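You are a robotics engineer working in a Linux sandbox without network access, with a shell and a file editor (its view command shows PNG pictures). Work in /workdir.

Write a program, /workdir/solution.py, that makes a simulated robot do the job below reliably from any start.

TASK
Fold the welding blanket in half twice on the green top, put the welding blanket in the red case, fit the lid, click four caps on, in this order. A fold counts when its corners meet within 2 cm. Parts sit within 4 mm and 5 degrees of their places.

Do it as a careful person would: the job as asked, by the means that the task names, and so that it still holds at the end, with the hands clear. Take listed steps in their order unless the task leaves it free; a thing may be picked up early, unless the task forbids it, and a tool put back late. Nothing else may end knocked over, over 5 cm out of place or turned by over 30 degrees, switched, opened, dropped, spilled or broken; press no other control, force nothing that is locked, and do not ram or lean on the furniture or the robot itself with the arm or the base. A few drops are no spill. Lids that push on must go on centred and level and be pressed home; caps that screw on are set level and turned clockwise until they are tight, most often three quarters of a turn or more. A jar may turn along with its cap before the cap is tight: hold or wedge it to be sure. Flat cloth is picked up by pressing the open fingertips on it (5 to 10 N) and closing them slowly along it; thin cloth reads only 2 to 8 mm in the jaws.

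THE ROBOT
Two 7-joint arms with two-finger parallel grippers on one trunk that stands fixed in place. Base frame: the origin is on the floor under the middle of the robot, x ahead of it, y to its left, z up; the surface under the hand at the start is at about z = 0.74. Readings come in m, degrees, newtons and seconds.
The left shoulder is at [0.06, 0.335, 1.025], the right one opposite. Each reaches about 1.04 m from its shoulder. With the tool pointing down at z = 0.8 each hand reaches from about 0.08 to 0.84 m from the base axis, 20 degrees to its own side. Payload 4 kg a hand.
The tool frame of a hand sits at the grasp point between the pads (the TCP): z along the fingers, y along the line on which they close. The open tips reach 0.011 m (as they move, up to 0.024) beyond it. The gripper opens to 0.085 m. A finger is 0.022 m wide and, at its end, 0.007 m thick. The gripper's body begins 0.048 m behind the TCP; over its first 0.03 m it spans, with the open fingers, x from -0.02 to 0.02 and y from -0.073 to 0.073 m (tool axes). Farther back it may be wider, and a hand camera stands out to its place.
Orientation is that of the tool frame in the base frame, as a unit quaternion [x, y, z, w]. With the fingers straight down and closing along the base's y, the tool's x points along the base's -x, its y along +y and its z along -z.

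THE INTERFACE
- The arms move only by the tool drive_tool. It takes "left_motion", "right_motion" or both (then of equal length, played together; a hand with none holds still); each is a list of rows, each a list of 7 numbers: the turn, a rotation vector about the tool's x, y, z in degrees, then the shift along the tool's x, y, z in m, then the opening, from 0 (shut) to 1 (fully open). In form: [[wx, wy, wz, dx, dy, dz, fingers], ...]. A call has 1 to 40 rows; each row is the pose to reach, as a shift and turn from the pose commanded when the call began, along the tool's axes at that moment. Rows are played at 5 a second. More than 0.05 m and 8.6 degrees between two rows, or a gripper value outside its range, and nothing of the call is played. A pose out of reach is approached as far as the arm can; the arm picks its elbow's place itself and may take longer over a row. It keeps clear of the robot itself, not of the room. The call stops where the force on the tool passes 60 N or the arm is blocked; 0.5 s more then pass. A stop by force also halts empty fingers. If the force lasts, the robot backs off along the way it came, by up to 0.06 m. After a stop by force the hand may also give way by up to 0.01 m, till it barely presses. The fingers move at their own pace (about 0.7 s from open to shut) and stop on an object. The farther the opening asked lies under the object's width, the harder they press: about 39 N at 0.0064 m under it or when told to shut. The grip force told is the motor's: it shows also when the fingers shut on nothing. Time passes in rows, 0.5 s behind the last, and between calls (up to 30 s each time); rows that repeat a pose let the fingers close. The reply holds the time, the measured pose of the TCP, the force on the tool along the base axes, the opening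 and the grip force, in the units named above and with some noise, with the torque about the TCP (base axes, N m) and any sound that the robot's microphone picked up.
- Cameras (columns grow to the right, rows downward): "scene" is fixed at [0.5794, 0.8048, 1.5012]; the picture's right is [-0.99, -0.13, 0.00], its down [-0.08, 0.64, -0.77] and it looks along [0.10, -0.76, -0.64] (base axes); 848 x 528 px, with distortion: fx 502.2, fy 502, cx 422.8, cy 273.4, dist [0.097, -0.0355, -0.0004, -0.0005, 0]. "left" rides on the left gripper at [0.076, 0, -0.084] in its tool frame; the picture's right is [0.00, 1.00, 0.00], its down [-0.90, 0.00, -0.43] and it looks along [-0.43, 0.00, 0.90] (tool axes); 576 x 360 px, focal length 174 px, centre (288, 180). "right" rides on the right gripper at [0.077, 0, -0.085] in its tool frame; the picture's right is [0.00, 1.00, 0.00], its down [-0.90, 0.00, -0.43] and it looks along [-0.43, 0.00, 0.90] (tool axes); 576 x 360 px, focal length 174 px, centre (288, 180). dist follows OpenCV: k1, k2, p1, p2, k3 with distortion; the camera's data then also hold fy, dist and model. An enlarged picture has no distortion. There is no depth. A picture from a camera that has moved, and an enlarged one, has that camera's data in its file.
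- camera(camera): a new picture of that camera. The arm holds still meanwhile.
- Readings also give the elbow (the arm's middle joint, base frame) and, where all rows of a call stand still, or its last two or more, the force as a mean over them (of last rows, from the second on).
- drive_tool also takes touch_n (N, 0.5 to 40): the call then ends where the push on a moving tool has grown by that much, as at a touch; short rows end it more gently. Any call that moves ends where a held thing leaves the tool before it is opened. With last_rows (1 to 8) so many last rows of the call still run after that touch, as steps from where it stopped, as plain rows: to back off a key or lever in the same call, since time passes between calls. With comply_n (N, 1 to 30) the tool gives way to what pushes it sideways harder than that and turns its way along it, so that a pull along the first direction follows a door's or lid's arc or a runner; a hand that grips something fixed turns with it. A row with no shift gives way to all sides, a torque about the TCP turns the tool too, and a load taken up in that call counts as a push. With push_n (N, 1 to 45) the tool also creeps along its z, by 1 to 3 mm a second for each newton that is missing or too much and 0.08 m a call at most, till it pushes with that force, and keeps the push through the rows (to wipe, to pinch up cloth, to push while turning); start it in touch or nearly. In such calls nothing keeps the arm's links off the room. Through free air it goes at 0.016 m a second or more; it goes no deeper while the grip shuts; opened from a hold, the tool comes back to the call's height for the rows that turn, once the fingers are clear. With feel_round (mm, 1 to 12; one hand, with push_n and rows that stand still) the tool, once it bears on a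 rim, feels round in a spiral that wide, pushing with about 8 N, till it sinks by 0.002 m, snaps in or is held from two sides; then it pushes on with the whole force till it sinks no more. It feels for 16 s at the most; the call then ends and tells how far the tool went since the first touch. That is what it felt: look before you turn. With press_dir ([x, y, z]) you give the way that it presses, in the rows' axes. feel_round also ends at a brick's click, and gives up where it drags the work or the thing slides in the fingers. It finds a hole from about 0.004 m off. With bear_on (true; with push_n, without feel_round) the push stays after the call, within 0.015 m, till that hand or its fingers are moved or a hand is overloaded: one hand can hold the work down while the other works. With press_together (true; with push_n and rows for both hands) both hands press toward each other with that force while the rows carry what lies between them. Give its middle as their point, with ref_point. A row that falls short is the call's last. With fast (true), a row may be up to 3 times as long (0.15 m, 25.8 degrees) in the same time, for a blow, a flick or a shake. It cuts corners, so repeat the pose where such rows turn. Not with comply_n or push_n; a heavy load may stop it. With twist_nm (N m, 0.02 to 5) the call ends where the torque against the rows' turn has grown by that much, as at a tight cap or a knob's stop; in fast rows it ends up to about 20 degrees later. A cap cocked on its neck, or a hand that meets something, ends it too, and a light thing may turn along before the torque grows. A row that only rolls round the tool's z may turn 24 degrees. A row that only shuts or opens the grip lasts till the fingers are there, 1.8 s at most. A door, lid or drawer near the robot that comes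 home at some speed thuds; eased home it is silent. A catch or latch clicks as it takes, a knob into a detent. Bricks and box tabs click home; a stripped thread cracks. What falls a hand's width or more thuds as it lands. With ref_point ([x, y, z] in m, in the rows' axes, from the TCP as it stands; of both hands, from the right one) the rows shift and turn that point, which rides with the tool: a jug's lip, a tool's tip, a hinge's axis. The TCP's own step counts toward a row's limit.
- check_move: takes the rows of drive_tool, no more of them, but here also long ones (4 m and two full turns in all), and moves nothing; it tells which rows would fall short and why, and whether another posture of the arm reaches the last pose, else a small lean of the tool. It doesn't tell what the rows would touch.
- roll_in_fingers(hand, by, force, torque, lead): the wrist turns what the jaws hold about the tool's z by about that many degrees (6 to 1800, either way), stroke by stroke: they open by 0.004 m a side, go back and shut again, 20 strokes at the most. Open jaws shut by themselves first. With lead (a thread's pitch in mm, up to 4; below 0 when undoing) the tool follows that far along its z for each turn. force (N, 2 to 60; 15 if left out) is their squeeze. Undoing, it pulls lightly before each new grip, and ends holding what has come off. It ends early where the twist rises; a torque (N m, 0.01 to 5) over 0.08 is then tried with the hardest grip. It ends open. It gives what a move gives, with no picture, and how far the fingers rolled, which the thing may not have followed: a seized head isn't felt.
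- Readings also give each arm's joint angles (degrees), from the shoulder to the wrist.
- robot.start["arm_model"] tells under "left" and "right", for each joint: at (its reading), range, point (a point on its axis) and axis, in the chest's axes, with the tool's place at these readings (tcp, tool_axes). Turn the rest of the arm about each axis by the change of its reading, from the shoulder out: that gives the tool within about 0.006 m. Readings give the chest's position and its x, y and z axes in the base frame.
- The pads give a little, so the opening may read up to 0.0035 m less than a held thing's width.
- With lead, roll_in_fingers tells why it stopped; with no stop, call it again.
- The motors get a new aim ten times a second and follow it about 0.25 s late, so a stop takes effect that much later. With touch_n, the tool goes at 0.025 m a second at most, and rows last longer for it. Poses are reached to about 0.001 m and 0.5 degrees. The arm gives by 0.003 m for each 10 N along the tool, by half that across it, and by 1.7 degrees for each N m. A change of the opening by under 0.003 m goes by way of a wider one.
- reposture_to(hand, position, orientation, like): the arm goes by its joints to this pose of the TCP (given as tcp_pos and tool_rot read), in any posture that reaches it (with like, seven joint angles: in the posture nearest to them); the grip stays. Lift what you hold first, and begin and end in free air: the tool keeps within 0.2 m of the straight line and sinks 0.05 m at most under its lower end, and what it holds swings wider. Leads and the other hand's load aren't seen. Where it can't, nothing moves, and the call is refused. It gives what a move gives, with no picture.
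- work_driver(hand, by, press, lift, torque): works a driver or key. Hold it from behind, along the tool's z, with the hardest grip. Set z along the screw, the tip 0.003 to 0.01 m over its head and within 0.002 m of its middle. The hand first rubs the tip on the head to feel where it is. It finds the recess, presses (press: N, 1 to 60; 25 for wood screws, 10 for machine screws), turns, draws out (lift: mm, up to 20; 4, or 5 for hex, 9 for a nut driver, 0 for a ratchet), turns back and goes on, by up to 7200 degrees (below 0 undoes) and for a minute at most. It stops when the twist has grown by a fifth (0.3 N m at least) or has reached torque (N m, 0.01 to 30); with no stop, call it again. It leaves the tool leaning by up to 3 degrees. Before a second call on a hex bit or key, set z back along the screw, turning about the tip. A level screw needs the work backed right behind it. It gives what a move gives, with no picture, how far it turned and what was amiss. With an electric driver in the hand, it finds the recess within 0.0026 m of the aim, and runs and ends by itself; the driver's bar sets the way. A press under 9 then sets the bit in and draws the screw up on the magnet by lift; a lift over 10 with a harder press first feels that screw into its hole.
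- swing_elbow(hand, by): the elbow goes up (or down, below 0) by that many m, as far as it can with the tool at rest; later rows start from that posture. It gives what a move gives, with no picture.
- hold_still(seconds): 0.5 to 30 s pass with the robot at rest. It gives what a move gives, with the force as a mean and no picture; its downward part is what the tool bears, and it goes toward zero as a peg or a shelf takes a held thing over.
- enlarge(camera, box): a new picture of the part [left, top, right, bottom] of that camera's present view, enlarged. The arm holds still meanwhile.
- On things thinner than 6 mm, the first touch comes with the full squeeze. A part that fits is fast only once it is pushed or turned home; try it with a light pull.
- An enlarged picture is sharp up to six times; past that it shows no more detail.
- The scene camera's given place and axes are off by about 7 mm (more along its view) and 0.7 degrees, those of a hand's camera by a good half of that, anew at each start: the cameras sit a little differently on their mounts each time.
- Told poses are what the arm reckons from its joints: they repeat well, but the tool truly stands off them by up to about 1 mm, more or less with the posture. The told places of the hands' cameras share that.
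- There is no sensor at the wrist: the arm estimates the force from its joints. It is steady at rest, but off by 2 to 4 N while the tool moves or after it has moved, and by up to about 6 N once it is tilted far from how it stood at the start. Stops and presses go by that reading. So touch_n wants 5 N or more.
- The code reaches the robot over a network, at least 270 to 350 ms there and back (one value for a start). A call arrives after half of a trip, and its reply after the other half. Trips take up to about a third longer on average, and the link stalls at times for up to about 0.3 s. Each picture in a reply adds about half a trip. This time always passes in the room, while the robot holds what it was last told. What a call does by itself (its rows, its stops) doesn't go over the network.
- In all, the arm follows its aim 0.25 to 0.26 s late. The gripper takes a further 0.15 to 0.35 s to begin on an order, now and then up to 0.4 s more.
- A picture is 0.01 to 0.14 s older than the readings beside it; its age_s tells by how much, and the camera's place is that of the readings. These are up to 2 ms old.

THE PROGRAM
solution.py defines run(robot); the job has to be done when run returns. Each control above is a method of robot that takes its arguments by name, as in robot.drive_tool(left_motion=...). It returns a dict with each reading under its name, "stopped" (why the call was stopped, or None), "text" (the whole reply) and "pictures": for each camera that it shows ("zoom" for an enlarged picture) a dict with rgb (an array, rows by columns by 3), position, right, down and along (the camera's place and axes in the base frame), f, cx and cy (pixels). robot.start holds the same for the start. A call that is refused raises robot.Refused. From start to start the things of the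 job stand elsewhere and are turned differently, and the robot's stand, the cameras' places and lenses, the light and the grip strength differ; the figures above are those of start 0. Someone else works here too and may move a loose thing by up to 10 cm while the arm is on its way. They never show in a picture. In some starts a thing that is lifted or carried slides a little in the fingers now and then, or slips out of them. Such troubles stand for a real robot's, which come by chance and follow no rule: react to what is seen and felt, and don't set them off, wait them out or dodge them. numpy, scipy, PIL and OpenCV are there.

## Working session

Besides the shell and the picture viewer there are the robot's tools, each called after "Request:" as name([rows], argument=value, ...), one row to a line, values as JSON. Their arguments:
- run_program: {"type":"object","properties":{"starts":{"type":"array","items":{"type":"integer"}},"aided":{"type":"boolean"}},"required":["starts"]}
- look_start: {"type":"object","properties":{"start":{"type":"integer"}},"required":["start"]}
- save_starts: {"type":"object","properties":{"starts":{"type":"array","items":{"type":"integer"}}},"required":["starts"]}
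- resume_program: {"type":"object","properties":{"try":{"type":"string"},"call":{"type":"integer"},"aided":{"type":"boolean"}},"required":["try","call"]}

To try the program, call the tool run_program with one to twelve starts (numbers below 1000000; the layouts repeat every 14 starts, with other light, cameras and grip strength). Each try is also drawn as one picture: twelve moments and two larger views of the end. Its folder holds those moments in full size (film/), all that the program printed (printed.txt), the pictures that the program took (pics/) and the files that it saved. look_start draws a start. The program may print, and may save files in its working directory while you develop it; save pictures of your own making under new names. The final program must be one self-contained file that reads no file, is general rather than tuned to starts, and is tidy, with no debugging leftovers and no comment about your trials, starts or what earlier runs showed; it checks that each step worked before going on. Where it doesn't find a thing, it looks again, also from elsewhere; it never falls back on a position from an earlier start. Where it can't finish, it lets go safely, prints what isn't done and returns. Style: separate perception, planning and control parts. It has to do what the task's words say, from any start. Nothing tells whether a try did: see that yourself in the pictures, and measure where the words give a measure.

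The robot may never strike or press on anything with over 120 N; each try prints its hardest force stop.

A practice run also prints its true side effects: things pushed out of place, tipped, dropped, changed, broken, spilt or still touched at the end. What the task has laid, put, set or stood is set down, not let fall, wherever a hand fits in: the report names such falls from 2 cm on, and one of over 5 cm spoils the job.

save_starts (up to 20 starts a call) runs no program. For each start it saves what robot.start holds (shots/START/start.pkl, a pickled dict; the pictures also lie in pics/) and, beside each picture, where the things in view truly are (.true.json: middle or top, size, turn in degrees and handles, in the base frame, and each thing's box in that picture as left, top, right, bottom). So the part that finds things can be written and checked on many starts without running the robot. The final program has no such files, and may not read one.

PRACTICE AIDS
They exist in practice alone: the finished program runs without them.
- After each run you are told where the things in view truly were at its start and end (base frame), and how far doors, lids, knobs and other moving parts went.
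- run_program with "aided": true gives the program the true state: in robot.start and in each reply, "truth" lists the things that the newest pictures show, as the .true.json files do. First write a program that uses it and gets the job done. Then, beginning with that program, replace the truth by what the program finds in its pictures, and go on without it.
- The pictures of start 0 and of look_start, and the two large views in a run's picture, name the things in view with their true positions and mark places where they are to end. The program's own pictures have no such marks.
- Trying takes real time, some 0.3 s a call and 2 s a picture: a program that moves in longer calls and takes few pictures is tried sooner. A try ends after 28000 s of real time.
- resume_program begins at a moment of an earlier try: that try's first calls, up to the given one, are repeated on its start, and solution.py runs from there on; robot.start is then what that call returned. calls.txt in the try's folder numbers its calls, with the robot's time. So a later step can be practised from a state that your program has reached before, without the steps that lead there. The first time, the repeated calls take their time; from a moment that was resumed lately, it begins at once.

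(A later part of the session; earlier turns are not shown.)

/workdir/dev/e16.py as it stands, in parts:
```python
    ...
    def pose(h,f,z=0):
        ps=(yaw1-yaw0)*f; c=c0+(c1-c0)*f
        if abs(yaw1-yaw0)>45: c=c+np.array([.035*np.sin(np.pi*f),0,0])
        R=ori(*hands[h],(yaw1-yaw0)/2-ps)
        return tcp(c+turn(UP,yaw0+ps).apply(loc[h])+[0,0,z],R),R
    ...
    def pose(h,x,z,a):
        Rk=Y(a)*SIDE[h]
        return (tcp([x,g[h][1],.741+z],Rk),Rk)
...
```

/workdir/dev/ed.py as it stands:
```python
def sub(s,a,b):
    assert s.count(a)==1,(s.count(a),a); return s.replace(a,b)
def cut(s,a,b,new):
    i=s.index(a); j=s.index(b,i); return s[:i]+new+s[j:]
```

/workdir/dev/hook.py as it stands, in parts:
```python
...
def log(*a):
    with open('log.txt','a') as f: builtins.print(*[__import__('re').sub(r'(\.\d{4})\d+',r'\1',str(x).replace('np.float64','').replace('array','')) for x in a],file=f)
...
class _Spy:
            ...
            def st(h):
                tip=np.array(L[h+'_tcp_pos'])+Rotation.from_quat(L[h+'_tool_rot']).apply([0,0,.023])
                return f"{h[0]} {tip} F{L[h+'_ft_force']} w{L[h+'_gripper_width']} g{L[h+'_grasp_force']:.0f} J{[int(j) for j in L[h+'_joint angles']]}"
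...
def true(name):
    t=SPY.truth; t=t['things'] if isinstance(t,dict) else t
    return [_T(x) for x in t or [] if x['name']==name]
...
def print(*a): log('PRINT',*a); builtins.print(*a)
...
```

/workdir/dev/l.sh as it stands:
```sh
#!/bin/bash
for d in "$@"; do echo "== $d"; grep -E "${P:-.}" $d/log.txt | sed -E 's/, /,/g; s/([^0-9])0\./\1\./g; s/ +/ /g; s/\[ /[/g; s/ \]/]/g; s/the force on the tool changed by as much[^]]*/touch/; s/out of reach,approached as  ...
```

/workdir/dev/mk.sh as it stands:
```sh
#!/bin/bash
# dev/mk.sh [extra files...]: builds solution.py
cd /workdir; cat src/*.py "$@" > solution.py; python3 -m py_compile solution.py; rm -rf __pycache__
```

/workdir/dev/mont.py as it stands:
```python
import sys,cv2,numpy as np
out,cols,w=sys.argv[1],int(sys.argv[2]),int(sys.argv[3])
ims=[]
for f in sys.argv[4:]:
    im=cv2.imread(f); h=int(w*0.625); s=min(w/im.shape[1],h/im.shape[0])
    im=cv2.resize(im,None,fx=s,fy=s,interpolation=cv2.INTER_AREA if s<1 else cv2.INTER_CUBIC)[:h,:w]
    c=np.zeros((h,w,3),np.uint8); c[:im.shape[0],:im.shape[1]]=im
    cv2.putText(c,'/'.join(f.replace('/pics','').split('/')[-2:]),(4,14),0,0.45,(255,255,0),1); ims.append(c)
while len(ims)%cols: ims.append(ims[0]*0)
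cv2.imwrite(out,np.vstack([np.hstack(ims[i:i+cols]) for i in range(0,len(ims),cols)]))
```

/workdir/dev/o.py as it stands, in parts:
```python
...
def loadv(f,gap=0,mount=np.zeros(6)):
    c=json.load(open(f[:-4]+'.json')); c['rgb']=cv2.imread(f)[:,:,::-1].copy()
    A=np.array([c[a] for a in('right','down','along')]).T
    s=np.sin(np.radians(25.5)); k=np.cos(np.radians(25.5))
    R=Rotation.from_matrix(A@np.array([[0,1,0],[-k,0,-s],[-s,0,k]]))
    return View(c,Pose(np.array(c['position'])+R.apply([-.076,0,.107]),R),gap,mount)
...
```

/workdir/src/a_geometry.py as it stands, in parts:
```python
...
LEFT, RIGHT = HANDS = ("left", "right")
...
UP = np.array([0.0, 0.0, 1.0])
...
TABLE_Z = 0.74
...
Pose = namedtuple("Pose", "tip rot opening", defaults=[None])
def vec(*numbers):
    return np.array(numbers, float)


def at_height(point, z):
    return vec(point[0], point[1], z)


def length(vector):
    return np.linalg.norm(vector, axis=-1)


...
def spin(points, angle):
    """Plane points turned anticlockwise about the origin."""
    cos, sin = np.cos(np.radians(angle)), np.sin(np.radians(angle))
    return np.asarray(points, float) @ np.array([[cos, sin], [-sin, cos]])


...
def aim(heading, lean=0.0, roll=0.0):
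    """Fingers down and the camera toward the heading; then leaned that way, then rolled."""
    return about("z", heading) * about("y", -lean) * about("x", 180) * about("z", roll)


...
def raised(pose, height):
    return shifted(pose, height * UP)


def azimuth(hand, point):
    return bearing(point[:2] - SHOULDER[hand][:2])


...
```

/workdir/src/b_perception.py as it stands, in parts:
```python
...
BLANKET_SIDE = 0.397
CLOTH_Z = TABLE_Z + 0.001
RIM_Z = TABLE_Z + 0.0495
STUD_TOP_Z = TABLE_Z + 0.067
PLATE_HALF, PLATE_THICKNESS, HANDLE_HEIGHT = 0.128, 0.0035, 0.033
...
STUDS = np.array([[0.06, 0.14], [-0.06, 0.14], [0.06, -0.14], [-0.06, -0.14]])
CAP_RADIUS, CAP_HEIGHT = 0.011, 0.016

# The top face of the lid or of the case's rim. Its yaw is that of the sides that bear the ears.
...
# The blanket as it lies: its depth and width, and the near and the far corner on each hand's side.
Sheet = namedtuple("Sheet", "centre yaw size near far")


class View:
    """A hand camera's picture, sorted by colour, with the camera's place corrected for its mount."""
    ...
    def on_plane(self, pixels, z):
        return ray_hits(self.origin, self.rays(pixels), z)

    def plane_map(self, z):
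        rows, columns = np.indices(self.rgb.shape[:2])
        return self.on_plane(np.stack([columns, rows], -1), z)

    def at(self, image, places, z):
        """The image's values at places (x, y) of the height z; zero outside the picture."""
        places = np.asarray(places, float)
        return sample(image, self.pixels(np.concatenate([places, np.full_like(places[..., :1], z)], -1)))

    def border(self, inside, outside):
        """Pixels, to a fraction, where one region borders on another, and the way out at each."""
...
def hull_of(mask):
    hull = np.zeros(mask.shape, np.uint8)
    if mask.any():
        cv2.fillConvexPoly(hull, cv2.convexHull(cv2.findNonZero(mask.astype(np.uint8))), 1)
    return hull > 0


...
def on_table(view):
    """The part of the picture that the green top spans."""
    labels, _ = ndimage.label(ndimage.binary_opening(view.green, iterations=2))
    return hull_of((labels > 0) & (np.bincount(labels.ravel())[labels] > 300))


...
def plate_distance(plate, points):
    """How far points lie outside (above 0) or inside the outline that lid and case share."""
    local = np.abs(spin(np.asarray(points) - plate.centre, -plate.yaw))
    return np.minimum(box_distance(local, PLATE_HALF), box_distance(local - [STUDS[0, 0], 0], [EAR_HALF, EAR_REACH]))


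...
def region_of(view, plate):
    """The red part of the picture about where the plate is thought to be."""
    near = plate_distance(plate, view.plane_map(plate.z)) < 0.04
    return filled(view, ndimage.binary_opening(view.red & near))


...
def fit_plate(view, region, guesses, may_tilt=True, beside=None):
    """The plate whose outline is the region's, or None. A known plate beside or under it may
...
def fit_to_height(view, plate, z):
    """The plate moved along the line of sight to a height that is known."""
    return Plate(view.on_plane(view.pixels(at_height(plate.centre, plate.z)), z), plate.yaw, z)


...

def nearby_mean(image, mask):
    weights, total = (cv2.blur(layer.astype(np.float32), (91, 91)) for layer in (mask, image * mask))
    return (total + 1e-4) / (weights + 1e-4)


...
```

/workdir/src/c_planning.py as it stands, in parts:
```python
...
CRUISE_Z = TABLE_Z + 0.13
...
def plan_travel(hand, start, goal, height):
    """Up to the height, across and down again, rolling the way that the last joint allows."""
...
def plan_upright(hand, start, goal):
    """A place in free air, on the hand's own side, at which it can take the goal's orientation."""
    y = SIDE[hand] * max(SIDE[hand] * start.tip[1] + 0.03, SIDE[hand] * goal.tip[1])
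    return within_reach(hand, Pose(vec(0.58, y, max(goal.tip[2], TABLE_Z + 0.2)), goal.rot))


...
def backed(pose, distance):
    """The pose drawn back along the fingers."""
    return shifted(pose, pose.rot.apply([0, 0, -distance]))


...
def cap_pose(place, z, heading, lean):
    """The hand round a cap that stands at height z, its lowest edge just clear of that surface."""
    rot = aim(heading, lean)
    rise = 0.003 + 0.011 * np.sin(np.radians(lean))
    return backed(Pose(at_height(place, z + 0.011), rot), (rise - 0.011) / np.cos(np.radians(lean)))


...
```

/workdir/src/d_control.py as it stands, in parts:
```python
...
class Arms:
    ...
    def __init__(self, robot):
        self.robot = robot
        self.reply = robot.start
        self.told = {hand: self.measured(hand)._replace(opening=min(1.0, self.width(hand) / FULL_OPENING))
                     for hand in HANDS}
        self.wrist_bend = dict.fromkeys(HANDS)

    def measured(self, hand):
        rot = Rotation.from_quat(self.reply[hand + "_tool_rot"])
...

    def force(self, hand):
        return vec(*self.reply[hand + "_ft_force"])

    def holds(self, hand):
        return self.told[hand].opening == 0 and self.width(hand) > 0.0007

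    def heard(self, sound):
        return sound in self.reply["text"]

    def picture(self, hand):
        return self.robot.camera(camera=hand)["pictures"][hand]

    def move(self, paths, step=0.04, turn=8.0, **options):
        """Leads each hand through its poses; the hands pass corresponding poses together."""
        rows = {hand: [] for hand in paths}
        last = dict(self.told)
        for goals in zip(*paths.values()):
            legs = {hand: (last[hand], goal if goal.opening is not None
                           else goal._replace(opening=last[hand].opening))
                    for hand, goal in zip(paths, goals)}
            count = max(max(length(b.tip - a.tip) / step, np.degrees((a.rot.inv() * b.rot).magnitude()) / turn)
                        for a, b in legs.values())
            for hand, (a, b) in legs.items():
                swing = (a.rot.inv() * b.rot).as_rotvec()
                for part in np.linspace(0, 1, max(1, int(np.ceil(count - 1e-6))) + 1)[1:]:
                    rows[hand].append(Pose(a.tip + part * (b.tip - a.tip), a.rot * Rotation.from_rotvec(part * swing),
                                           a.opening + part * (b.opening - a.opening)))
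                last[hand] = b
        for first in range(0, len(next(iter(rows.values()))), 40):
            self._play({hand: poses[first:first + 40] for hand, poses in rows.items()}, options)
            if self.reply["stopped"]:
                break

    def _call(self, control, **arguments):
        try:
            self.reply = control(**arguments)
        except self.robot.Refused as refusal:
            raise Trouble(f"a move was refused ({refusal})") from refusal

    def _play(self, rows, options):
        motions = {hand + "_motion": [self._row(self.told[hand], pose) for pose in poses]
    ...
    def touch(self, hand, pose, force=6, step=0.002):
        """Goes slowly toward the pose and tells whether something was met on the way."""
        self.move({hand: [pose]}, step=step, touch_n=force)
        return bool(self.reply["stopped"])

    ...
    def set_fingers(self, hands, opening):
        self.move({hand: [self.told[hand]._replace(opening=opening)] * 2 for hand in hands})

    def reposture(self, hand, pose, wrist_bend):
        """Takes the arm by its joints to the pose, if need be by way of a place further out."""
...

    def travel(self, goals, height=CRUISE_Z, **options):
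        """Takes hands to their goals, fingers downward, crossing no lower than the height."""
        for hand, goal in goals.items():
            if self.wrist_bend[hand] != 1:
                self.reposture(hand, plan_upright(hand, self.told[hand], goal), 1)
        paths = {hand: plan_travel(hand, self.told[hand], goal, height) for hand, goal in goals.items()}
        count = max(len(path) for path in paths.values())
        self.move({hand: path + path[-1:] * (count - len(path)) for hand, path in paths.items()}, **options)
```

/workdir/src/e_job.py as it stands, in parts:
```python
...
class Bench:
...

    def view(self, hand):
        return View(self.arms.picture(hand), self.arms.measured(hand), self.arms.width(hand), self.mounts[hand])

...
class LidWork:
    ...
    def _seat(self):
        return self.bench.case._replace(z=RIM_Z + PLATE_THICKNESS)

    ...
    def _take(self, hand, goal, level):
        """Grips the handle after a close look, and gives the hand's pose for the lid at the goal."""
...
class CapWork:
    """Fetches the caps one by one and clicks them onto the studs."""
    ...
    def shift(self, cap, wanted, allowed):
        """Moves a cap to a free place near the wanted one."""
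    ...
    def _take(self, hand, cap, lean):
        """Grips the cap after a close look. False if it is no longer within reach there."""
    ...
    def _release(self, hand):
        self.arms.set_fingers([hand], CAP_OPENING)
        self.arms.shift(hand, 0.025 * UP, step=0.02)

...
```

View /tmp/m.png

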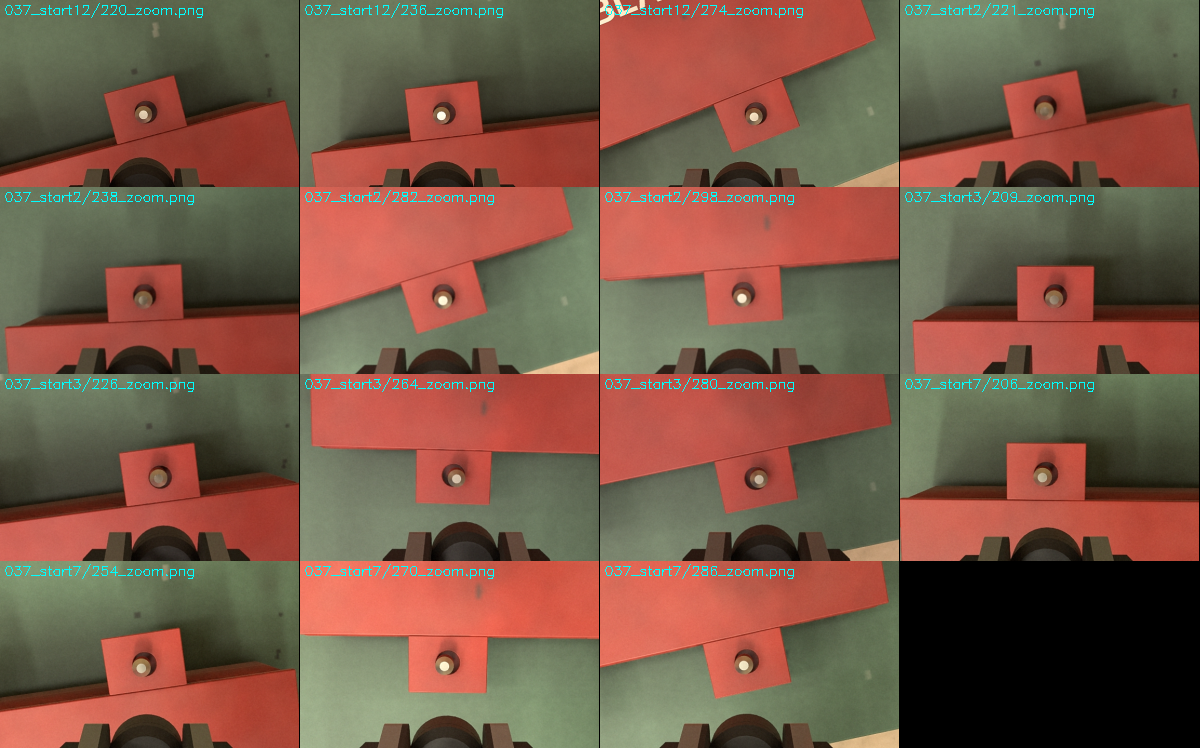

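```bash
cd /workdir && awk '/STEP 6/{f=1} f' runs/037_start3/log.txt | head -22 | sed -E 's/ J\[[^]]*\]//; s/ r=[0-9]+//' > /tmp/log.txt; W=300 dev/l.sh /tmp; python3 -c "
import cv2,numpy as np
fs=['runs/037_start3/pics/%s_right.png'%n for n in ('208','225')]+sorted(__import__('glob').glob('runs/037_start3/pics/21[0-9]_right.png'))[:1]
cv2.imwrite('/tmp/m.png',np.hstack([cv2.resize(cv2.imread(f)[150:290,220:356],None,fx=3,fy=3,interpolation=cv2.INTER_CUBIC) for f in fs]))"
```

```text
== /tmp
STEP 6 click the caps on after call 164
165 [travel<_take<_fetch] t=429.4 r [.5665 .2194 .8097] F[-1.8,.3,-2.1] w.0359 g0
166 [picture<view<_take] camera right
cap [.5666 .231] [([.5656,.2297]),([.5429,.2833]),([.5673,.3955])] [[.566,.231,.748],[.544,.284,.748],[.531,.501,.748],[.568,.396,.748]]
167 [_take<_fetch<fit] t=431.4 r [.5804 .2343 .7649] F[-1.3,1.3,-.9] w.0359 g0
168 [touch<_take<_fetch] t=433.2 r [.5797 .234 .7432] F[-1.2,.7,.1] w.0359 g0
169 [set_fingers<_take<_fetch] t=434.9 r [.5816 .2334 .7443] F[.6,-1.0,2.2] w.0215 g36
170 [travel<_click<fit] t=443.8 r [.8388 -.3293 .8607] F[-2.7,-.1,.8] w.0215 g36
171 [picture<view<_click] camera right
172 [_click<fit<go] enlarge right
stud [.8552 -.327] [T([.826,-.328,.865] 108.0 t0 [.857,.873]),T([.544,.284,.748] 124.0 t0 [.74,.756]),T([.531,.501,.748] 142.0 t0 [.74,.756]),T([.568,.396,.748] -152.0 t0 [.74,.756])] [T([.714,-.386,.773] -90.0 t0 [.74,.807])]
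173 [_click<fit<go] t=446.5 r [.8604 -.3287 .8146] F[-1.2,.5,.6] w.0215 g36
174 [touch<_click<fit] t=448.6 r [.8604 -.3295 .8112] F[-1.4,-.2,1.1] w.0215 g36 !! ["stopped in row 6 (right hand): touch]
above home [.0038 -.0024 .0118]
175 [press<_click<fit] t=457.9 r [.8675 -.3263 .8001] F[-3.7,1.2,2.1] w.0215 g36 !! ['the right tool went since the first touch: [.0071,.0027,-.0109]','heard: snap','stopped in row 4 (right hand): it sank and bears again,or is held from two sides; the commanded pose is now the measured one']
above home [.0108 .0007 .0007]
176 [set_fingers<_release<_click] t=459.6 r [.8674 -.3265 .7989] F[-1.2,.3,-.8] w.0355 g0
177 [shift<_release<_click] t=460.8 r [.8679 -.3269 .8253] F[-.7,1.6,-1.0] w.0355 g0
178 [_click<fit<go] t=462.2 r [.8354 -.3277 .8651] F[-1.5,.2,-1.5] w.0355 g0
179 [picture<view<_click] camera right
after [T([.854,-.326,.804] 108.0 t0 [.796,.812]),T([.544,.284,.748] 124.0 t0 [.74,.756]),T([.531,.501,.748] 142.0 t0 [.74,.756]),T([.568,.396,.748] -152.0 t0 [.74,.756])] [T([.714,-.386,.773] -90.0 t0 [.74,.807])]
180 [travel<_take<_fetch] t=467.9 r [.5324 .2673 .8128] F[-1.6,.7,-.1] w.0355 g0
```

View /tmp/m.png

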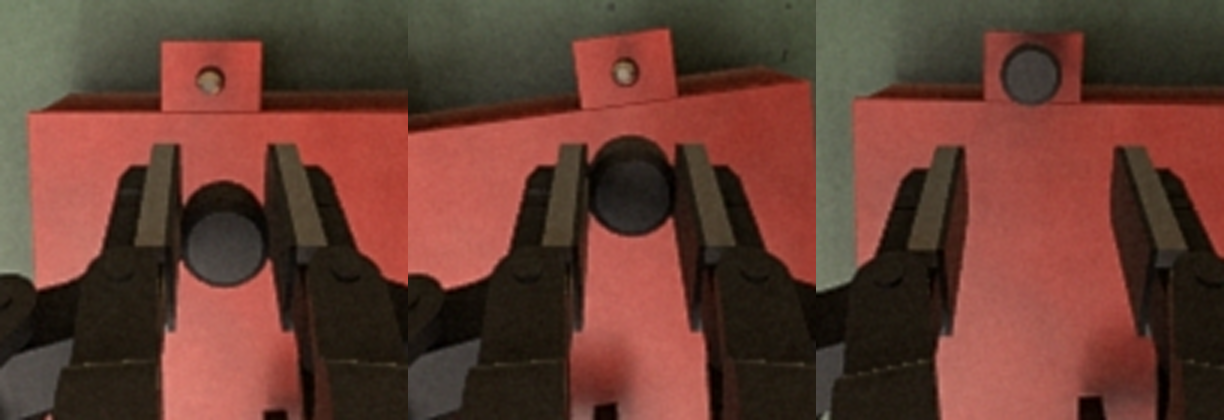

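```bash
cd /workdir && awk '/STEP 5/{f=1} /STEP 6/{f=0} f' runs/037_start3/log.txt | tail -20 | sed -E 's/ r=[0-9]+//' | grep -v camera > /tmp/log.txt; W=300 dev/l.sh /tmp; sed -n 157,165p runs/037_start3/calls.txt | cut -c1-200; ls runs/037_start3
```

```text
== /tmp
149 [travel<look<find_case] t=375.2 r [.6523 -.3807 .9532] F[-.2,1.7,-.3] w.0 g28 J[-21,30,-25,86,18,46,-13]
151 [travel<_take<_carry] t=380.2 r [.6656 .0003 .8138] F[-1.7,-.6,.0] w.0511 g0 J[19,68,-38,35,36,82,49]
lid P([.6636 .0007] -90.1 z.7436 t[-.2 .1]) [T([.664,.001,.758] -90.0 t0 [.74,.776])]
153 [travel<_take<_carry] t=382.4 r [.6634 .0014 .7884] F[-2.1,.4,-1.0] w.0511 g0 J[19,70,-38,37,36,79,48]
154 [touch<_take<_carry] t=384.6 r [.6633 .0013 .7538] F[-3.9,1.0,.9] w.0511 g0 J[18,72,-39,39,38,76,47]
155 [set_fingers<_take<_carry] t=386.5 r [.6633 .0011 .7539] F[-4.3,1.1,.9] w.0159 g36 J[18,72,-39,39,38,76,47]
156 [travel<_carry<fit] t=392.8 r [.7154 -.3864 .8423] F[-2.1,.4,-4.2] w.0159 g36 J[-18,62,-42,46,37,80,78]
held P([.717 -.3863] -90.0 z.8322 t[.1 1.]) [T([.716,-.387,.847] -90.0 t0 [.829,.865])]
goal P([.7151 -.3869] -90.0 z.7930 t[. .]) [T([.715,-.385,.773] -90.0 t0 [.74,.807])]
158 [_carry<fit<go] t=394.6 r [.7131 -.3864 .8279] F[-2.2,.5,-3.9] w.0159 g36 J[-19,62,-41,50,37,77,77]
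159 [touch<_carry<fit] t=398.2 r [.7136 -.3856 .8078] F[.2,2.1,-4.1] w.0159 g36 J[-19,63,-41,51,37,74,76] !! ["stopped in row 14 (right hand): touch]
160 [press<_carry<fit] t=415.7 r [.7144 -.3845 .8047] F[-8.9,.0,6.5] w.0159 g36 J[-17,64,-38,48,35,76,77] !! ['the right tool went since the first touch: [.0009,.0016,-.0026]']
161 [set_fingers<_carry<fit] t=418.4 r [.7141 -.3848 .8046] F[-2.0,.3,-1.4] w.0511 g0 J[-17,64,-38,49,35,76,77]
162 [_carry<fit<go] t=419.8 r [.717 -.3828 .8402] F[-2.2,-.8,-1.0] w.0511 g0 J[-16,62,-38,45,34,80,77]
163 [travel<look<search] t=423.7 r [.6479 -.379 .9681] F[-1.3,.0,-1.6] w.0 g22 J[-19,28,-22,85,16,49,-13]
found lid P([.7132 -.3864] 269.4 z.7960 t[. -.2]) [T([.714,-.385,.81] -90.0 t0 [.792,.828])]
157 393.1 s camera
158 394.6 s drive_tool
159 398.2 s drive_tool
160 415.7 s drive_tool
161 418.4 s drive_tool
162 419.8 s drive_tool
163 423.7 s drive_tool
164 424.0 s camera
165 429.4 s drive_tool
calls.txt
film
film.png
log.txt
pics
printed.txt
solution.py
state0.pkl
state133.pkl
state164.pkl
state28.pkl
state65.pkl
state99.pkl
```

```bash
cd /workdir && python3 - <<'E'
exec(open('dev/ed.py').read())
s=open('src/d_control.py').read()
s=sub(s,'''        self.wrist_bend = dict.fromkeys(HANDS)
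''','''        self.wrist_bend = dict.fromkeys(HANDS)
        self.snaps = 0
''')
s=cut(s,"    def force(self, hand):","    def holds","")
s=cut(s,"    def heard(self, sound):","    def move(self",'''    def picture(self, hand, box=None):
        if box:
            return self.robot.enlarge(camera=hand, box=box)["pictures"]["zoom"]
        return self.robot.camera(camera=hand)["pictures"][hand]

''')
s=sub(s,'''from refusal
''','''from refusal
        self.snaps += any(line.startswith("heard") and "snap" in line for line in self.reply["text"].splitlines())
''')
s=s[:s.index("    def travel(self")]+'''    def travel(self, goals, height=CRUISE_Z, **options):
        """Takes hands to their goals, fingers downward, crossing no lower than the height."""
        for hand, goal in goals.items():
            self._reckon_anew(hand)
            if self.wrist_bend[hand] != 1:
                self.reposture(hand, plan_upright(hand, self.told[hand], goal), 1)
        self.follow({hand: plan_travel(hand, self.told[hand], goal, height) for hand, goal in goals.items()}, **options)

    def follow(self, paths, **options):
        """Leads hands along paths through free air and sees to it that they end at the last pose."""
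        count = max(len(path) for path in paths.values())
        self.move({hand: path + path[-1:] * (count - len(path)) for hand, path in paths.items()}, **options)
        astray = {hand: path[-1:] for hand, path in paths.items() if self._reckon_anew(hand)}
        if astray:
            self.move(astray, step=0.01)

    def _reckon_anew(self, hand):
        """Rows count from the commanded pose, which a press leaves uncertain. Where the free hand
        stands off it, the measured pose is taken instead."""
        told, measured = self.told[hand], self.measured(hand)
        astray = length(told.tip - measured.tip) > 0.002 or np.degrees((told.rot.inv() * measured.rot).magnitude()) > 0.5
        log('RECKON',round(1000*length(told.tip - measured.tip),1),round(np.degrees((told.rot.inv() * measured.rot).magnitude()),2))
        if astray:
            self.told[hand] = measured._replace(opening=told.opening)
        return astray


'''
open('src/d_control.py','w').write(s)
s=open('src/b_perception.py').read()
s=sub(s,"STUD_TOP_Z = ","SEATED_LID_Z = TABLE_Z + 0.0558\nSTUD_TOP_Z = ")
open('src/b_perception.py','w').write(s)
s=open('src/e_job.py').read()
s=s.replace("RIM_Z + PLATE_THICKNESS","SEATED_LID_Z")
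s=sub(s,'''    def view(self, hand):
        return View(self.arms.picture(hand),''','''    def view(self, hand, box=None):
        return View(self.arms.picture(hand, box),''')
open('src/e_job.py','w').write(s)
E
cat > dev/e22.py <<'E'
def steps_of(bench):
    def go():
        A=bench.arms; W=CapWork(bench); H=RIGHT
        cap=min(bench.caps,key=lambda c:c[1])
        W._take(H,cap,18)
        spot=vec(.63,-.03)
        put=cap_pose(spot,TABLE_Z,azimuth(H,spot),18)
        A.travel({H:raised(put,.01)},height=TABLE_Z+.04); A.touch(H,put); W._release(H)
        head=azimuth(H,spot)-90
        def see():
            for hd,lean in((head,0),(head,50),(head+90,18),(head+180,50)):
                A.travel({H:backed(cap_pose(spot,TABLE_Z,hd,lean),.07)._replace(opening=.5)},height=0)
                bench.view(H); bench.view(H,[240,140,336,200])
            t=min(true('black cap'),key=lambda t:length(vec(*t['centre'][:2])-spot)); log('TRUE',dict(t)); return vec(*t['centre'])
        c=see()
        for h0,h1 in((.008,.011),(.011,.008)):
            take=Pose(at_height(c,TABLE_Z+.012),aim(head,60))
            A.travel({H:raised(take,.035)._replace(opening=.45)},height=0); A.touch(H,take,10,.005); A.set_fingers([H],0)
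            turn=aim(head,-30)*take.rot.inv(); mid=at_height(c,TABLE_Z+h0)
            put=Pose(at_height(c,TABLE_Z+h1)+turn.apply(take.tip-mid),aim(head,-30))
            A.move({H:[raised(take,.015),raised(put,.015)]},step=.01); A.touch(H,put); A.set_fingers([H],.45); A.shift(H,.03*UP,step=.01)
            c=see()
    return [('x',go,1)]*7
E
cat > dev/res.sh <<'E'
#!/bin/bash
# dev/res.sh runs/X/stateN.pkl 'extra python' [files]
cd /workdir; (echo "STATE='$(base64 -w0 $1)'"; echo "$2") > /tmp/st.py; dev/mk.sh "${@:3}" dev/hook.py /tmp/st.py
E
dev/res.sh runs/037_start7/state163.pkl '' dev/e22.py
```

```text
(no output)
```

Request:
resume_program(try="037_start7", call=163, aided=true)

```text
start 7: the program ran to its end; ended at 508 s after 60 calls; force stops 0; side effects: none; picture: runs/039_start7/film.png
truly, at the start (base frame, m): welding blanket middle [0.776, 0.008, 0.741], its own corners [[0.571, 0.213, 0.741], [0.576, -0.189, 0.741], [0.974, -0.19, 0.741], [0.969, 0.211, 0.744]], 100% lying open; green top top [0.87, 0.0, 0.74], turned -90.0 degrees; blanket case top [0.715, -0.385, 0.744], turned -90.0 degrees; case lid middle [0.778, 0.442, 0.758], turned 169.0 degrees; black cap middle [0.568, 0.316, 0.748], turned -48.0 degrees; black cap middle [0.572, 0.364, 0.748], turned 37.0 degrees; black cap middle [0.613, 0.228, 0.748], turned -64.0 degrees; black cap middle [0.558, 0.452, 0.748], turned -134.0 degrees; red case middle [0.715, -0.385, 0.773], turned -90.0 degrees
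truly, at the end (base frame, m): welding blanket middle [0.712, -0.376, 0.748], its own corners [[0.627, -0.473, 0.749], [0.61, -0.46, 0.745], [0.609, -0.462, 0.747], [0.623, -0.467, 0.749]], 26% lying open; green top top [0.87, 0.0, 0.74], turned -90.0 degrees; blanket case top [0.715, -0.385, 0.744], turned -90.0 degrees; case lid middle [0.716, -0.386, 0.81], turned -90.0 degrees; black cap middle [0.568, 0.316, 0.748], turned -48.0 degrees; black cap middle [0.572, 0.364, 0.748], turned 37.0 degrees; black cap middle [0.633, -0.031, 0.748], turned 135.0 degrees; black cap middle [0.558, 0.452, 0.748], turned -134.0 degrees; red case middle [0.715, -0.385, 0.773], turned -90.0 degrees
The job is done.
```

```bash
cd /workdir && P="TRUE|PRINT|touch|set_fingers<go|\[go" W=330 dev/l.sh runs/039_start7; grep RECKON runs/039_start7/log.txt | cut -c8- | uniq | tr '\n' ';'; python3 dev/mont.py /tmp/m.png 4 340 runs/039_start7/pics/*zoom.png
```

```text
== runs/039_start7
4 [touch<_take<go] t=402.8 r=97 r [.6143 .2268 .7459] F[2.6,4.5,.2] w.0359 g0 J[36,71,-30,41,34,54,-13]
7 [touch<go<go] t=409.1 r=103 r [.6314 -.0293 .7465] F[-.6,3.5,1.3] w.0216 g29 J[14,53,-23,84,37,30,-28]
TRUE {'name': 'black cap','centre': [.631,-.029,.748],'size': [.022,.022,.016],'yaw': -81.0,'tilt': 0,'foot_top_z': [.74,.756]}
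23 [touch<go<go] t=438.9 r=123 r [.6308 -.0296 .7515] F[1.8,1.1,-1.5] w.0389 g0 J[53,86,5,28,47,95,-122]
24 [set_fingers<go<go] t=440.7 r=124 r [.6308 -.0294 .7519] F[1.3,1.0,-1.2] w.0216 g29 J[53,86,5,28,47,94,-122]
25 [go<go] t=444.4 r=128 r [.6334 -.0327 .7661] F[2.6,2.5,1.4] w.0216 g29 J[0,72,-39,48,8,71,-81]
26 [touch<go<go] t=446.8 r=130 r [.6332 -.0328 .7511] F[.8,3.4,-1.5] w.0216 g29 J[0,73,-39,48,8,70,-81]
27 [set_fingers<go<go] t=448.4 r=131 r [.6333 -.0329 .7511] F[.8,2.9,-1.3] w.0389 g0 J[0,73,-39,48,8,70,-81]
TRUE {'name': 'black cap','centre': [.632,-.03,.751],'size': [.022,.022,.016],'yaw': -152.0,'tilt': 90,'foot_top_z': [.737,.765]}
42 [touch<go<go] t=475.3 r=149 r [.632 -.0304 .7519] F[2.1,.2,-1.4] w.0389 g0 J[50,86,-6,28,59,97,-124]
43 [set_fingers<go<go] t=477.1 r=150 r [.6318 -.0305 .7517] F[2.4,.4,-1.1] w.0216 g28 J[50,86,-6,28,59,97,-124]
44 [go<go] t=480.9 r=154 r [.6321 -.0315 .7624] F[.0,4.2,2.0] w.0213 g29 J[-2,75,-51,48,21,72,-87]
45 [touch<go<go] t=483.2 r=157 r [.6325 -.0317 .7476] F[2.7,2.6,-.7] w.0213 g29 J[-2,76,-51,48,21,71,-87]
46 [set_fingers<go<go] t=484.8 r=158 r [.6326 -.0316 .7479] F[2.6,2.4,-1.4] w.0383 g0 J[-2,76,-51,48,21,71,-87]
TRUE {'name': 'black cap','centre': [.633,-.031,.748],'size': [.022,.022,.016],'yaw': 135.0,'tilt': 180,'foot_top_z': [.74,.756]}
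PRINT The job is done.
0.0 0.0;0.9 0.33;0.6 0.33;0.4 0.17;1.1 0.41;0.5 0.16;0.7 0.26;0.6 0.17;0.4 0.14;0.6 0.31;1.0 0.14;0.5 0.11;0.7 0.07;0.9 0.19;0.5 0.23;0.6 0.26;0.3 0.13;0.3 0.39;0.8 0.18;0.7 0.15;0.8 0.33;0.6 0.13;
```

View /tmp/m.png

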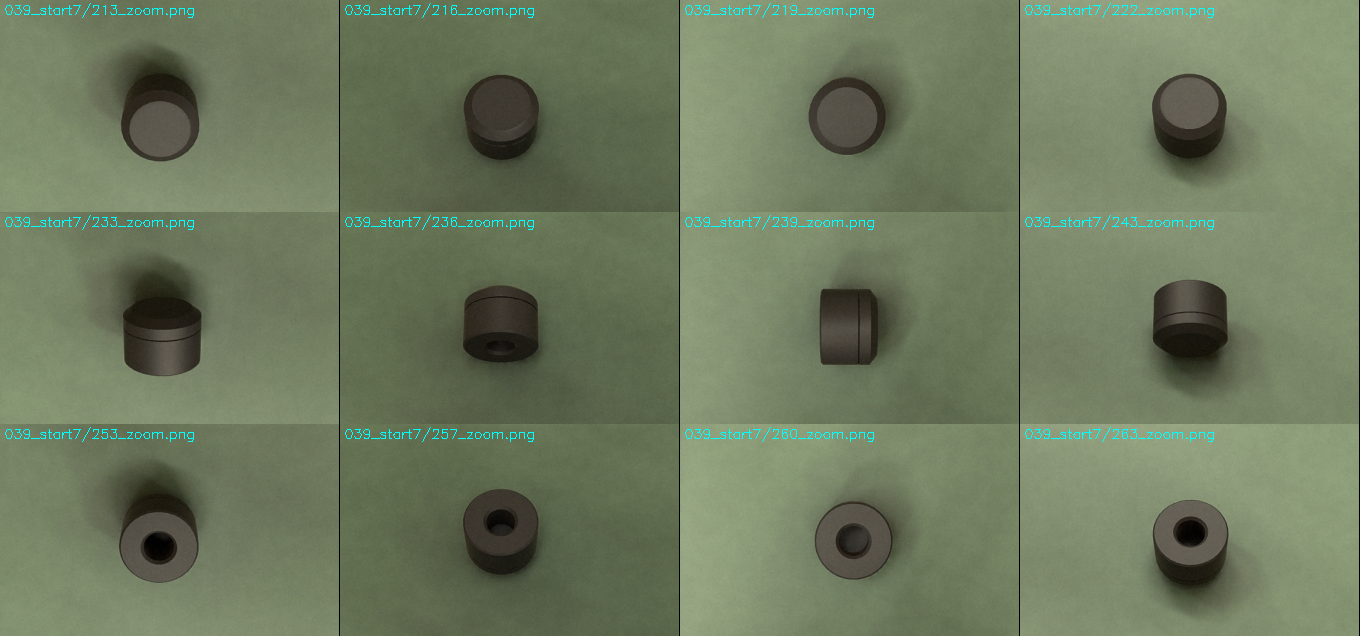

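```bash
cd /workdir && python3 - <<'E'
exec(open('dev/ed.py').read())
s=open('src/b_perception.py').read()
s=sub(s,'''CAP_RADIUS, CAP_HEIGHT = 0.011, 0.016
''','''HANDLE_HALVES = (0.052, 0.009)
CAP_RADIUS, CAP_HEIGHT, CAP_CHAMFER = 0.011, 0.016, 0.0023
CIRCLE = np.array([spin([1, 0], angle) for angle in range(0, 360, 3)])
''')
s=sub(s,'''"centre yaw size near far")
''','''"centre yaw size near far")
# A cap: its place, the height of what it rests on, and the way that its open end faces.
Cap = namedtuple("Cap", "place z mouth", defaults=[TABLE_Z, -UP])
''')
s=s[:s.index("def nearby_mean")]+'''def blanket_inside(view, case):
    """Whether the packet lies spread in the case with nothing of it on or beyond the rim."""
    cloth = ndimage.binary_opening(view.orange & on_table(view), iterations=2)
    inset = -plate_distance(case, view.plane_map(RIM_Z))
    area = cv2.contourArea(cv2.convexHull(np.vstack([case.centre, *view.plane_map(CLOTH_Z + 0.01)[cloth & (inset > 0)]])
                                          .astype(np.float32)))
    log('area',area / (BLANKET_SIDE / 2) ** 2, np.sum(cloth & (np.abs(inset) < 0.004)))
    return 0.75 < area / (BLANKET_SIDE / 2) ** 2 < 1.3 and np.sum(cloth & (np.abs(inset) < 0.004)) < 20


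def refit_seated_lid(view, lid):
    """The lid on the case, measured anew from close by, or None."""
    seen = fit_plate(view, region_of(view, lid), [lid], may_tilt=False)
    return fit_to_height(view, seen, lid.z) if seen and abs(seen.z - lid.z) < 0.008 else None


def stud_is_bare(view, stud):
    """Whether the lid's red ear shows round the stud."""
    return view.at(view.red & ~dark_on_red(view), stud + 0.0085 * CIRCLE, SEATED_LID_Z).mean() > 0.3


def dark_on_red(view):
    shade = view.light / (np.median(view.light[view.red]) if view.red.any() else 255)
    return (shade < 0.4) | (~view.red & (shade < 0.75))


def dark_on_green(view):
    def nearby_mean(image):
        window = (int(view.focal / 2),) * 2
        weights, total = (cv2.blur(layer.astype(np.float32), window) for layer in (view.green, image * view.green))
        return (total + 1e-4) / (weights + 1e-4)

    shade = view.light / nearby_mean(view.light)
    plain = view.redness > nearby_mean(view.redness) + 0.08
    return ~view.red & ~view.orange & (plain | (shade < 0.45)) & (on_table(view) | (shade < 0.8)), shade


def cap_middle(cap):
    return at_height(cap.place, cap.z + (CAP_HEIGHT / 2 if cap.mouth[2] else CAP_RADIUS))


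def cap_rims(cap):
    """Points on the cap's three circular edges."""
    circle = CIRCLE[::3] @ (np.eye(3)[:2] if cap.mouth[2] else np.array([UP, np.cross(UP, cap.mouth)]))
    edges = [(0, CAP_RADIUS), (CAP_HEIGHT - CAP_CHAMFER, CAP_RADIUS), (CAP_HEIGHT, CAP_RADIUS - CAP_CHAMFER)]
    return np.vstack([cap_middle(cap) + (CAP_HEIGHT / 2 - depth) * cap.mouth + radius * circle for depth, radius in edges])


def fit_cap(view, pixels, z):
    """The cap, standing or lying at the height z, whose outline the pixels are; or None."""
    guess = view.on_plane(pixels.mean(0), z + CAP_HEIGHT / 2)
    pixel_size = (at_height(guess, z) - view.origin) @ view.axes[:, 2] / view.focal

    def cap_of(state):
        return Cap(state[:2], z, at_height(spin([1, 0], 5000 * state[2]), 0) if len(state) > 2 else -UP)

    def gaps(state):
        return (pixels @ CIRCLE.T - (view.pixels(cap_rims(cap_of(state))) @ CIRCLE.T).max(0)).max(1) * pixel_size

    standing, *lying = (least_squares(gaps, state, loss="soft_l1", f_scale=pixel_size, max_nfev=20)
                        for state in [guess, *(vec(*guess, yaw / 5000) for yaw in range(0, 360, 45))])
    lying = min(lying, key=lambda fit: fit.cost)
    fit = lying if lying.cost < 0.6 * standing.cost else standing
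    if DBG: print('   fit',len(pixels),cap_of(fit.x),round(lying.cost/standing.cost,2),round(1000*np.percentile(np.abs(fit.fun), 80),2),round(pixel_size*1000,2))
    return cap_of(fit.x) if np.percentile(np.abs(fit.fun), 80) < 0.0015 + 0.6 * pixel_size else None


def shows_bore(view, cap):
    """Whether the upper face of a standing cap is uneven in brightness, as only its open end is."""
    rings = [view.at(view.light, cap.place + radius * CIRCLE, cap.z + CAP_HEIGHT) for radius in np.arange(1, 13) * 0.0005]
    if DBG: print('   bore',np.percentile(rings, 8) / np.percentile(rings, 92))
    return np.percentile(rings, 8) < 0.75 * np.percentile(rings, 92)

DBG=0
def find_caps(view, lid):
    """The caps on the top and on the lid."""
    over_lid = plate_distance(lid, view.plane_map(lid.z)) < -0.002
    over_lid &= hull_of(view.red & over_lid)
    dark, shade = dark_on_green(view)
    black = view.clear & np.where(over_lid, dark_on_red(view) & ~view.green, dark)
    ground = over_lid | on_table(view)
    labels, _ = ndimage.label(ndimage.binary_opening(ndimage.binary_fill_holes(black), iterations=2))
    caps = []
    for label in 1 + np.flatnonzero(np.bincount(labels.ravel())[1:] < (0.36 * view.focal) ** 2):
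        blob = labels == label
        on_lid = over_lid[blob].mean() > 0.4
        if ground[blob].mean() < 0.6 or (not on_lid and np.percentile(shade[blob], 10) > 0.8):
            continue
        pixels, out = view.border(blob, view.clear & ~black)
        if len(pixels) > 2 * np.sqrt(blob.sum()) and length(out.mean(0)) < 0.5:
            caps.append(fit_cap(view, pixels, lid.z if on_lid else TABLE_Z))
    return [cap for cap in caps if cap]


def held_cap_offset(view, cap, heading):
    """How far ahead of its expected place the held cap shows between the pads; 0 if that is unclear."""
    ahead = spin([1, 0], heading)
    z = cap_middle(cap)[2]
    expected = (view.on_plane(view.pixels(cap_rims(cap)), z) - cap.place) @ ahead
    steps = np.arange(-0.028, 0.028, 0.0005)
    line = cap.place + steps[:, None] * ahead
    green = view.at(view.redness, line, z) < np.median(view.redness[view.green]) + 0.08
    labels, count = ndimage.label(ndimage.binary_closing((view.at(dark_on_red(view), line, z) > 0.5) & ~green, np.ones(7)))
    for run in (steps[labels == label] for label in range(1, count + 1)):
        if DBG: print('   run',run.min(),run.max(),expected.min(),expected.max())
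        if abs(np.ptp(run) - np.ptp(expected)) < 0.004:
            return ahead * (run.mean() - (expected.min() + expected.max()) / 2)
    return 0 * ahead


def apart(cap, other):
    return length(cap.place - other.place) > 1.2 * CAP_RADIUS


def merged(caps):
    """The caps, each once."""
    kept = []
    for cap in caps:
        if all(apart(cap, other) for other in kept):
            kept.append(cap)
    return kept


'''
open('src/b_perception.py','w').write(s)
E
cat > /tmp/t.py <<'E'
exec(open('/workdir/dev/o.py').read())
DBG=1
st=state('037_start7'); 
for f in sorted(glob.glob('/workdir/runs/039_start7/pics/*.png'))[1:]:
    if 'scene' in f or 'left' in f: continue
    v=loadv(f,.0425,st['mounts']['right']); t=time.time(); print(f[-14:])
    c=[c for c in find_caps(v,st['lid']) if length(c.place-[.632,-.03])<.02]
    if c and c[0].mouth[2]: shows_bore(v,c[0])
    print('   ',len(c),round(time.time()-t,2))
E
python3 /tmp/t.py | sed 's/array//g; s/Cap(place=//; s/mouth=//' | grep -v "fit.*, *0\.[1-9][0-9]* *\]), z" | tr -s ' ' | tr '\n' ' ' | sed 's/\([0-9]*_[a-z]*.png\)/\n\1/g'
```

```text
/
202_right.png  0 0.33 /
212_right.png  fit 63 ([ 0.6312, -0.0307]), z=0.74, ([-0., -0., -1.])) 11.31 0.31 1.06  bore 0.9443904  1 0.12 s/
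213_zoom.png  fit 428 ([ 0.6314, -0.031 ]), z=0.74, ([-0., -0., -1.])) 2.57 0.48 0.18  bore 0.9616181  1 0.18 /
215_right.png  fit 114 ([ 1.1194, -0.1528]), z=0.74, ([-0., -0., -1.])) 0.95 31.73 1.92  fit 59 ([ 0.6311, -0.0306]), z=0.74, ([-0., -0., -1.])) 5.71 0.26 1.11  bore 0.9496906  1 0.2 s/
216_zoom.png  fit 397 ([ 0.6311, -0.0304]), z=0.74, ([-0., -0., -1.])) 63.64 0.07 0.18  bore 0.9517068  1 0.17 /
218_right.png  fit 55 ([ 0.6312, -0.0311]), z=0.74, ([-0., -0., -1.])) 5.37 0.53 1.09  bore 0.95786506  1 0.13 s/
219_zoom.png  fit 365 ([ 0.6312, -0.0309]), z=0.74, ([-0., -0., -1.])) 105.66 0.06 0.18  bore 0.9509734  1 0.17 /
221_right.png  fit 59 ([ 0.6314, -0.031 ]), z=0.74, ([-0., -0., -1.])) 17.69 0.22 1.11  bore 0.94747704  1 0.19 s/
222_zoom.png  fit 398 ([ 0.6316, -0.0313]), z=0.74, ([-0., -0., -1.])) 4.07 0.13 0.18  bore 0.9664006  1 0.18 /
232_right.png  fit 64 ([ 0.6309, -0.0294]), z=0.74, ([-0., -0., -1.])) 0.68 0.8 1.07  bore 0.6411817  1 0.13 s/
233_zoom.png  fit 464 ([ 0.6314, -0.03 ]), z=0.74, ([-0., -0., -1.])) 1.13 1.45 0.18  bore 0.55842173  1 0.19 /
235_right.png  fit 116 ([ 1.12 , -0.1532]), z=0.74, ([-0., -0., -1.])) 0.96 31.45 1.92  fit 62 ([ 0.6316, -0.0306]), z=0.74, ([-0.4539, 0.8911, 0. ])) 0.22 0.42 1.11  1 0.19 s/
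236_zoom.png  fit 412 ([ 0.6316, -0.0305]), z=0.74, ([-0.4559, 0.89 , 0. ])) 0.07 0.17 0.19  1 0.17 /
238_right.png  fit 59 ([ 0.6313, -0.031 ]), z=0.74, ([-0.467 , 0.8843, 0. ])) 0.28 0.6 1.09  1 0.13 s/
239_zoom.png  fit 406 ([ 0.6315, -0.0311]), z=0.74, ([-0.4663, 0.8846, 0. ])) 0.03 0.08 0.18  1 0.17 /
242_right.png  fit 62 ([ 0.6311, -0.0295]), z=0.74, ([-0., -0., -1.])) 1.18 0.78 1.11  bore 0.6574458  1 0.19 s/
243_zoom.png  fit 432 ([ 0.6313, -0.0299]), z=0.74, ([-0., -0., -1.])) 1.09 1.17 0.19  bore 0.5936623  1 0.18 /
252_right.png  fit 63 ([ 0.6323, -0.0319]), z=0.74, ([-0., -0., -1.])) 4.02 0.49 1.06  bore 0.070996195  1 0.14 s/
253_zoom.png  fit 427 ([ 0.6325, -0.0322]), z=0.74, ([-0., -0., -1.])) 1.94 0.9 0.18  bore 0.059916053  1 0.18 /
256_right.png  fit 120 ([ 1.1155, -0.153 ]), z=0.74, ([-0., -0., -1.])) 0.95 32.39 1.93  fit 62 ([ 0.6331, -0.0328]), z=0.74, ([-0., -0., -1.])) 5.8 0.33 1.12  bore 0.31479135  1 0.19 s/
257_zoom.png  fit 400 ([ 0.6331, -0.0327]), z=0.74, ([-0., -0., -1.])) 6.45 0.2 0.19  bore 0.21416332  1 0.18 /
259_right.png  fit 57 ([ 0.6326, -0.0329]), z=0.74, ([-0., -0., -1.])) 3.81 0.73 1.09  bore 0.541052  1 0.13 s/
260_zoom.png  fit 372 ([ 0.6323, -0.0328]), z=0.74, ([-0., -0., -1.])) 12.54 0.23 0.18  bore 0.38263735  1 0.17 /
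262_right.png  fit 62 ([ 0.6322, -0.0319]), z=0.74, ([-0., -0., -1.])) 5.34 0.45 1.11  bore 0.10795574  1 0.18 s/
263_zoom.png  fit 411 ([ 0.6324, -0.0322]), z=0.74, ([-0., -0., -1.])) 2.1 0.89 0.18  bore 0.07224182  1 0.18 
```

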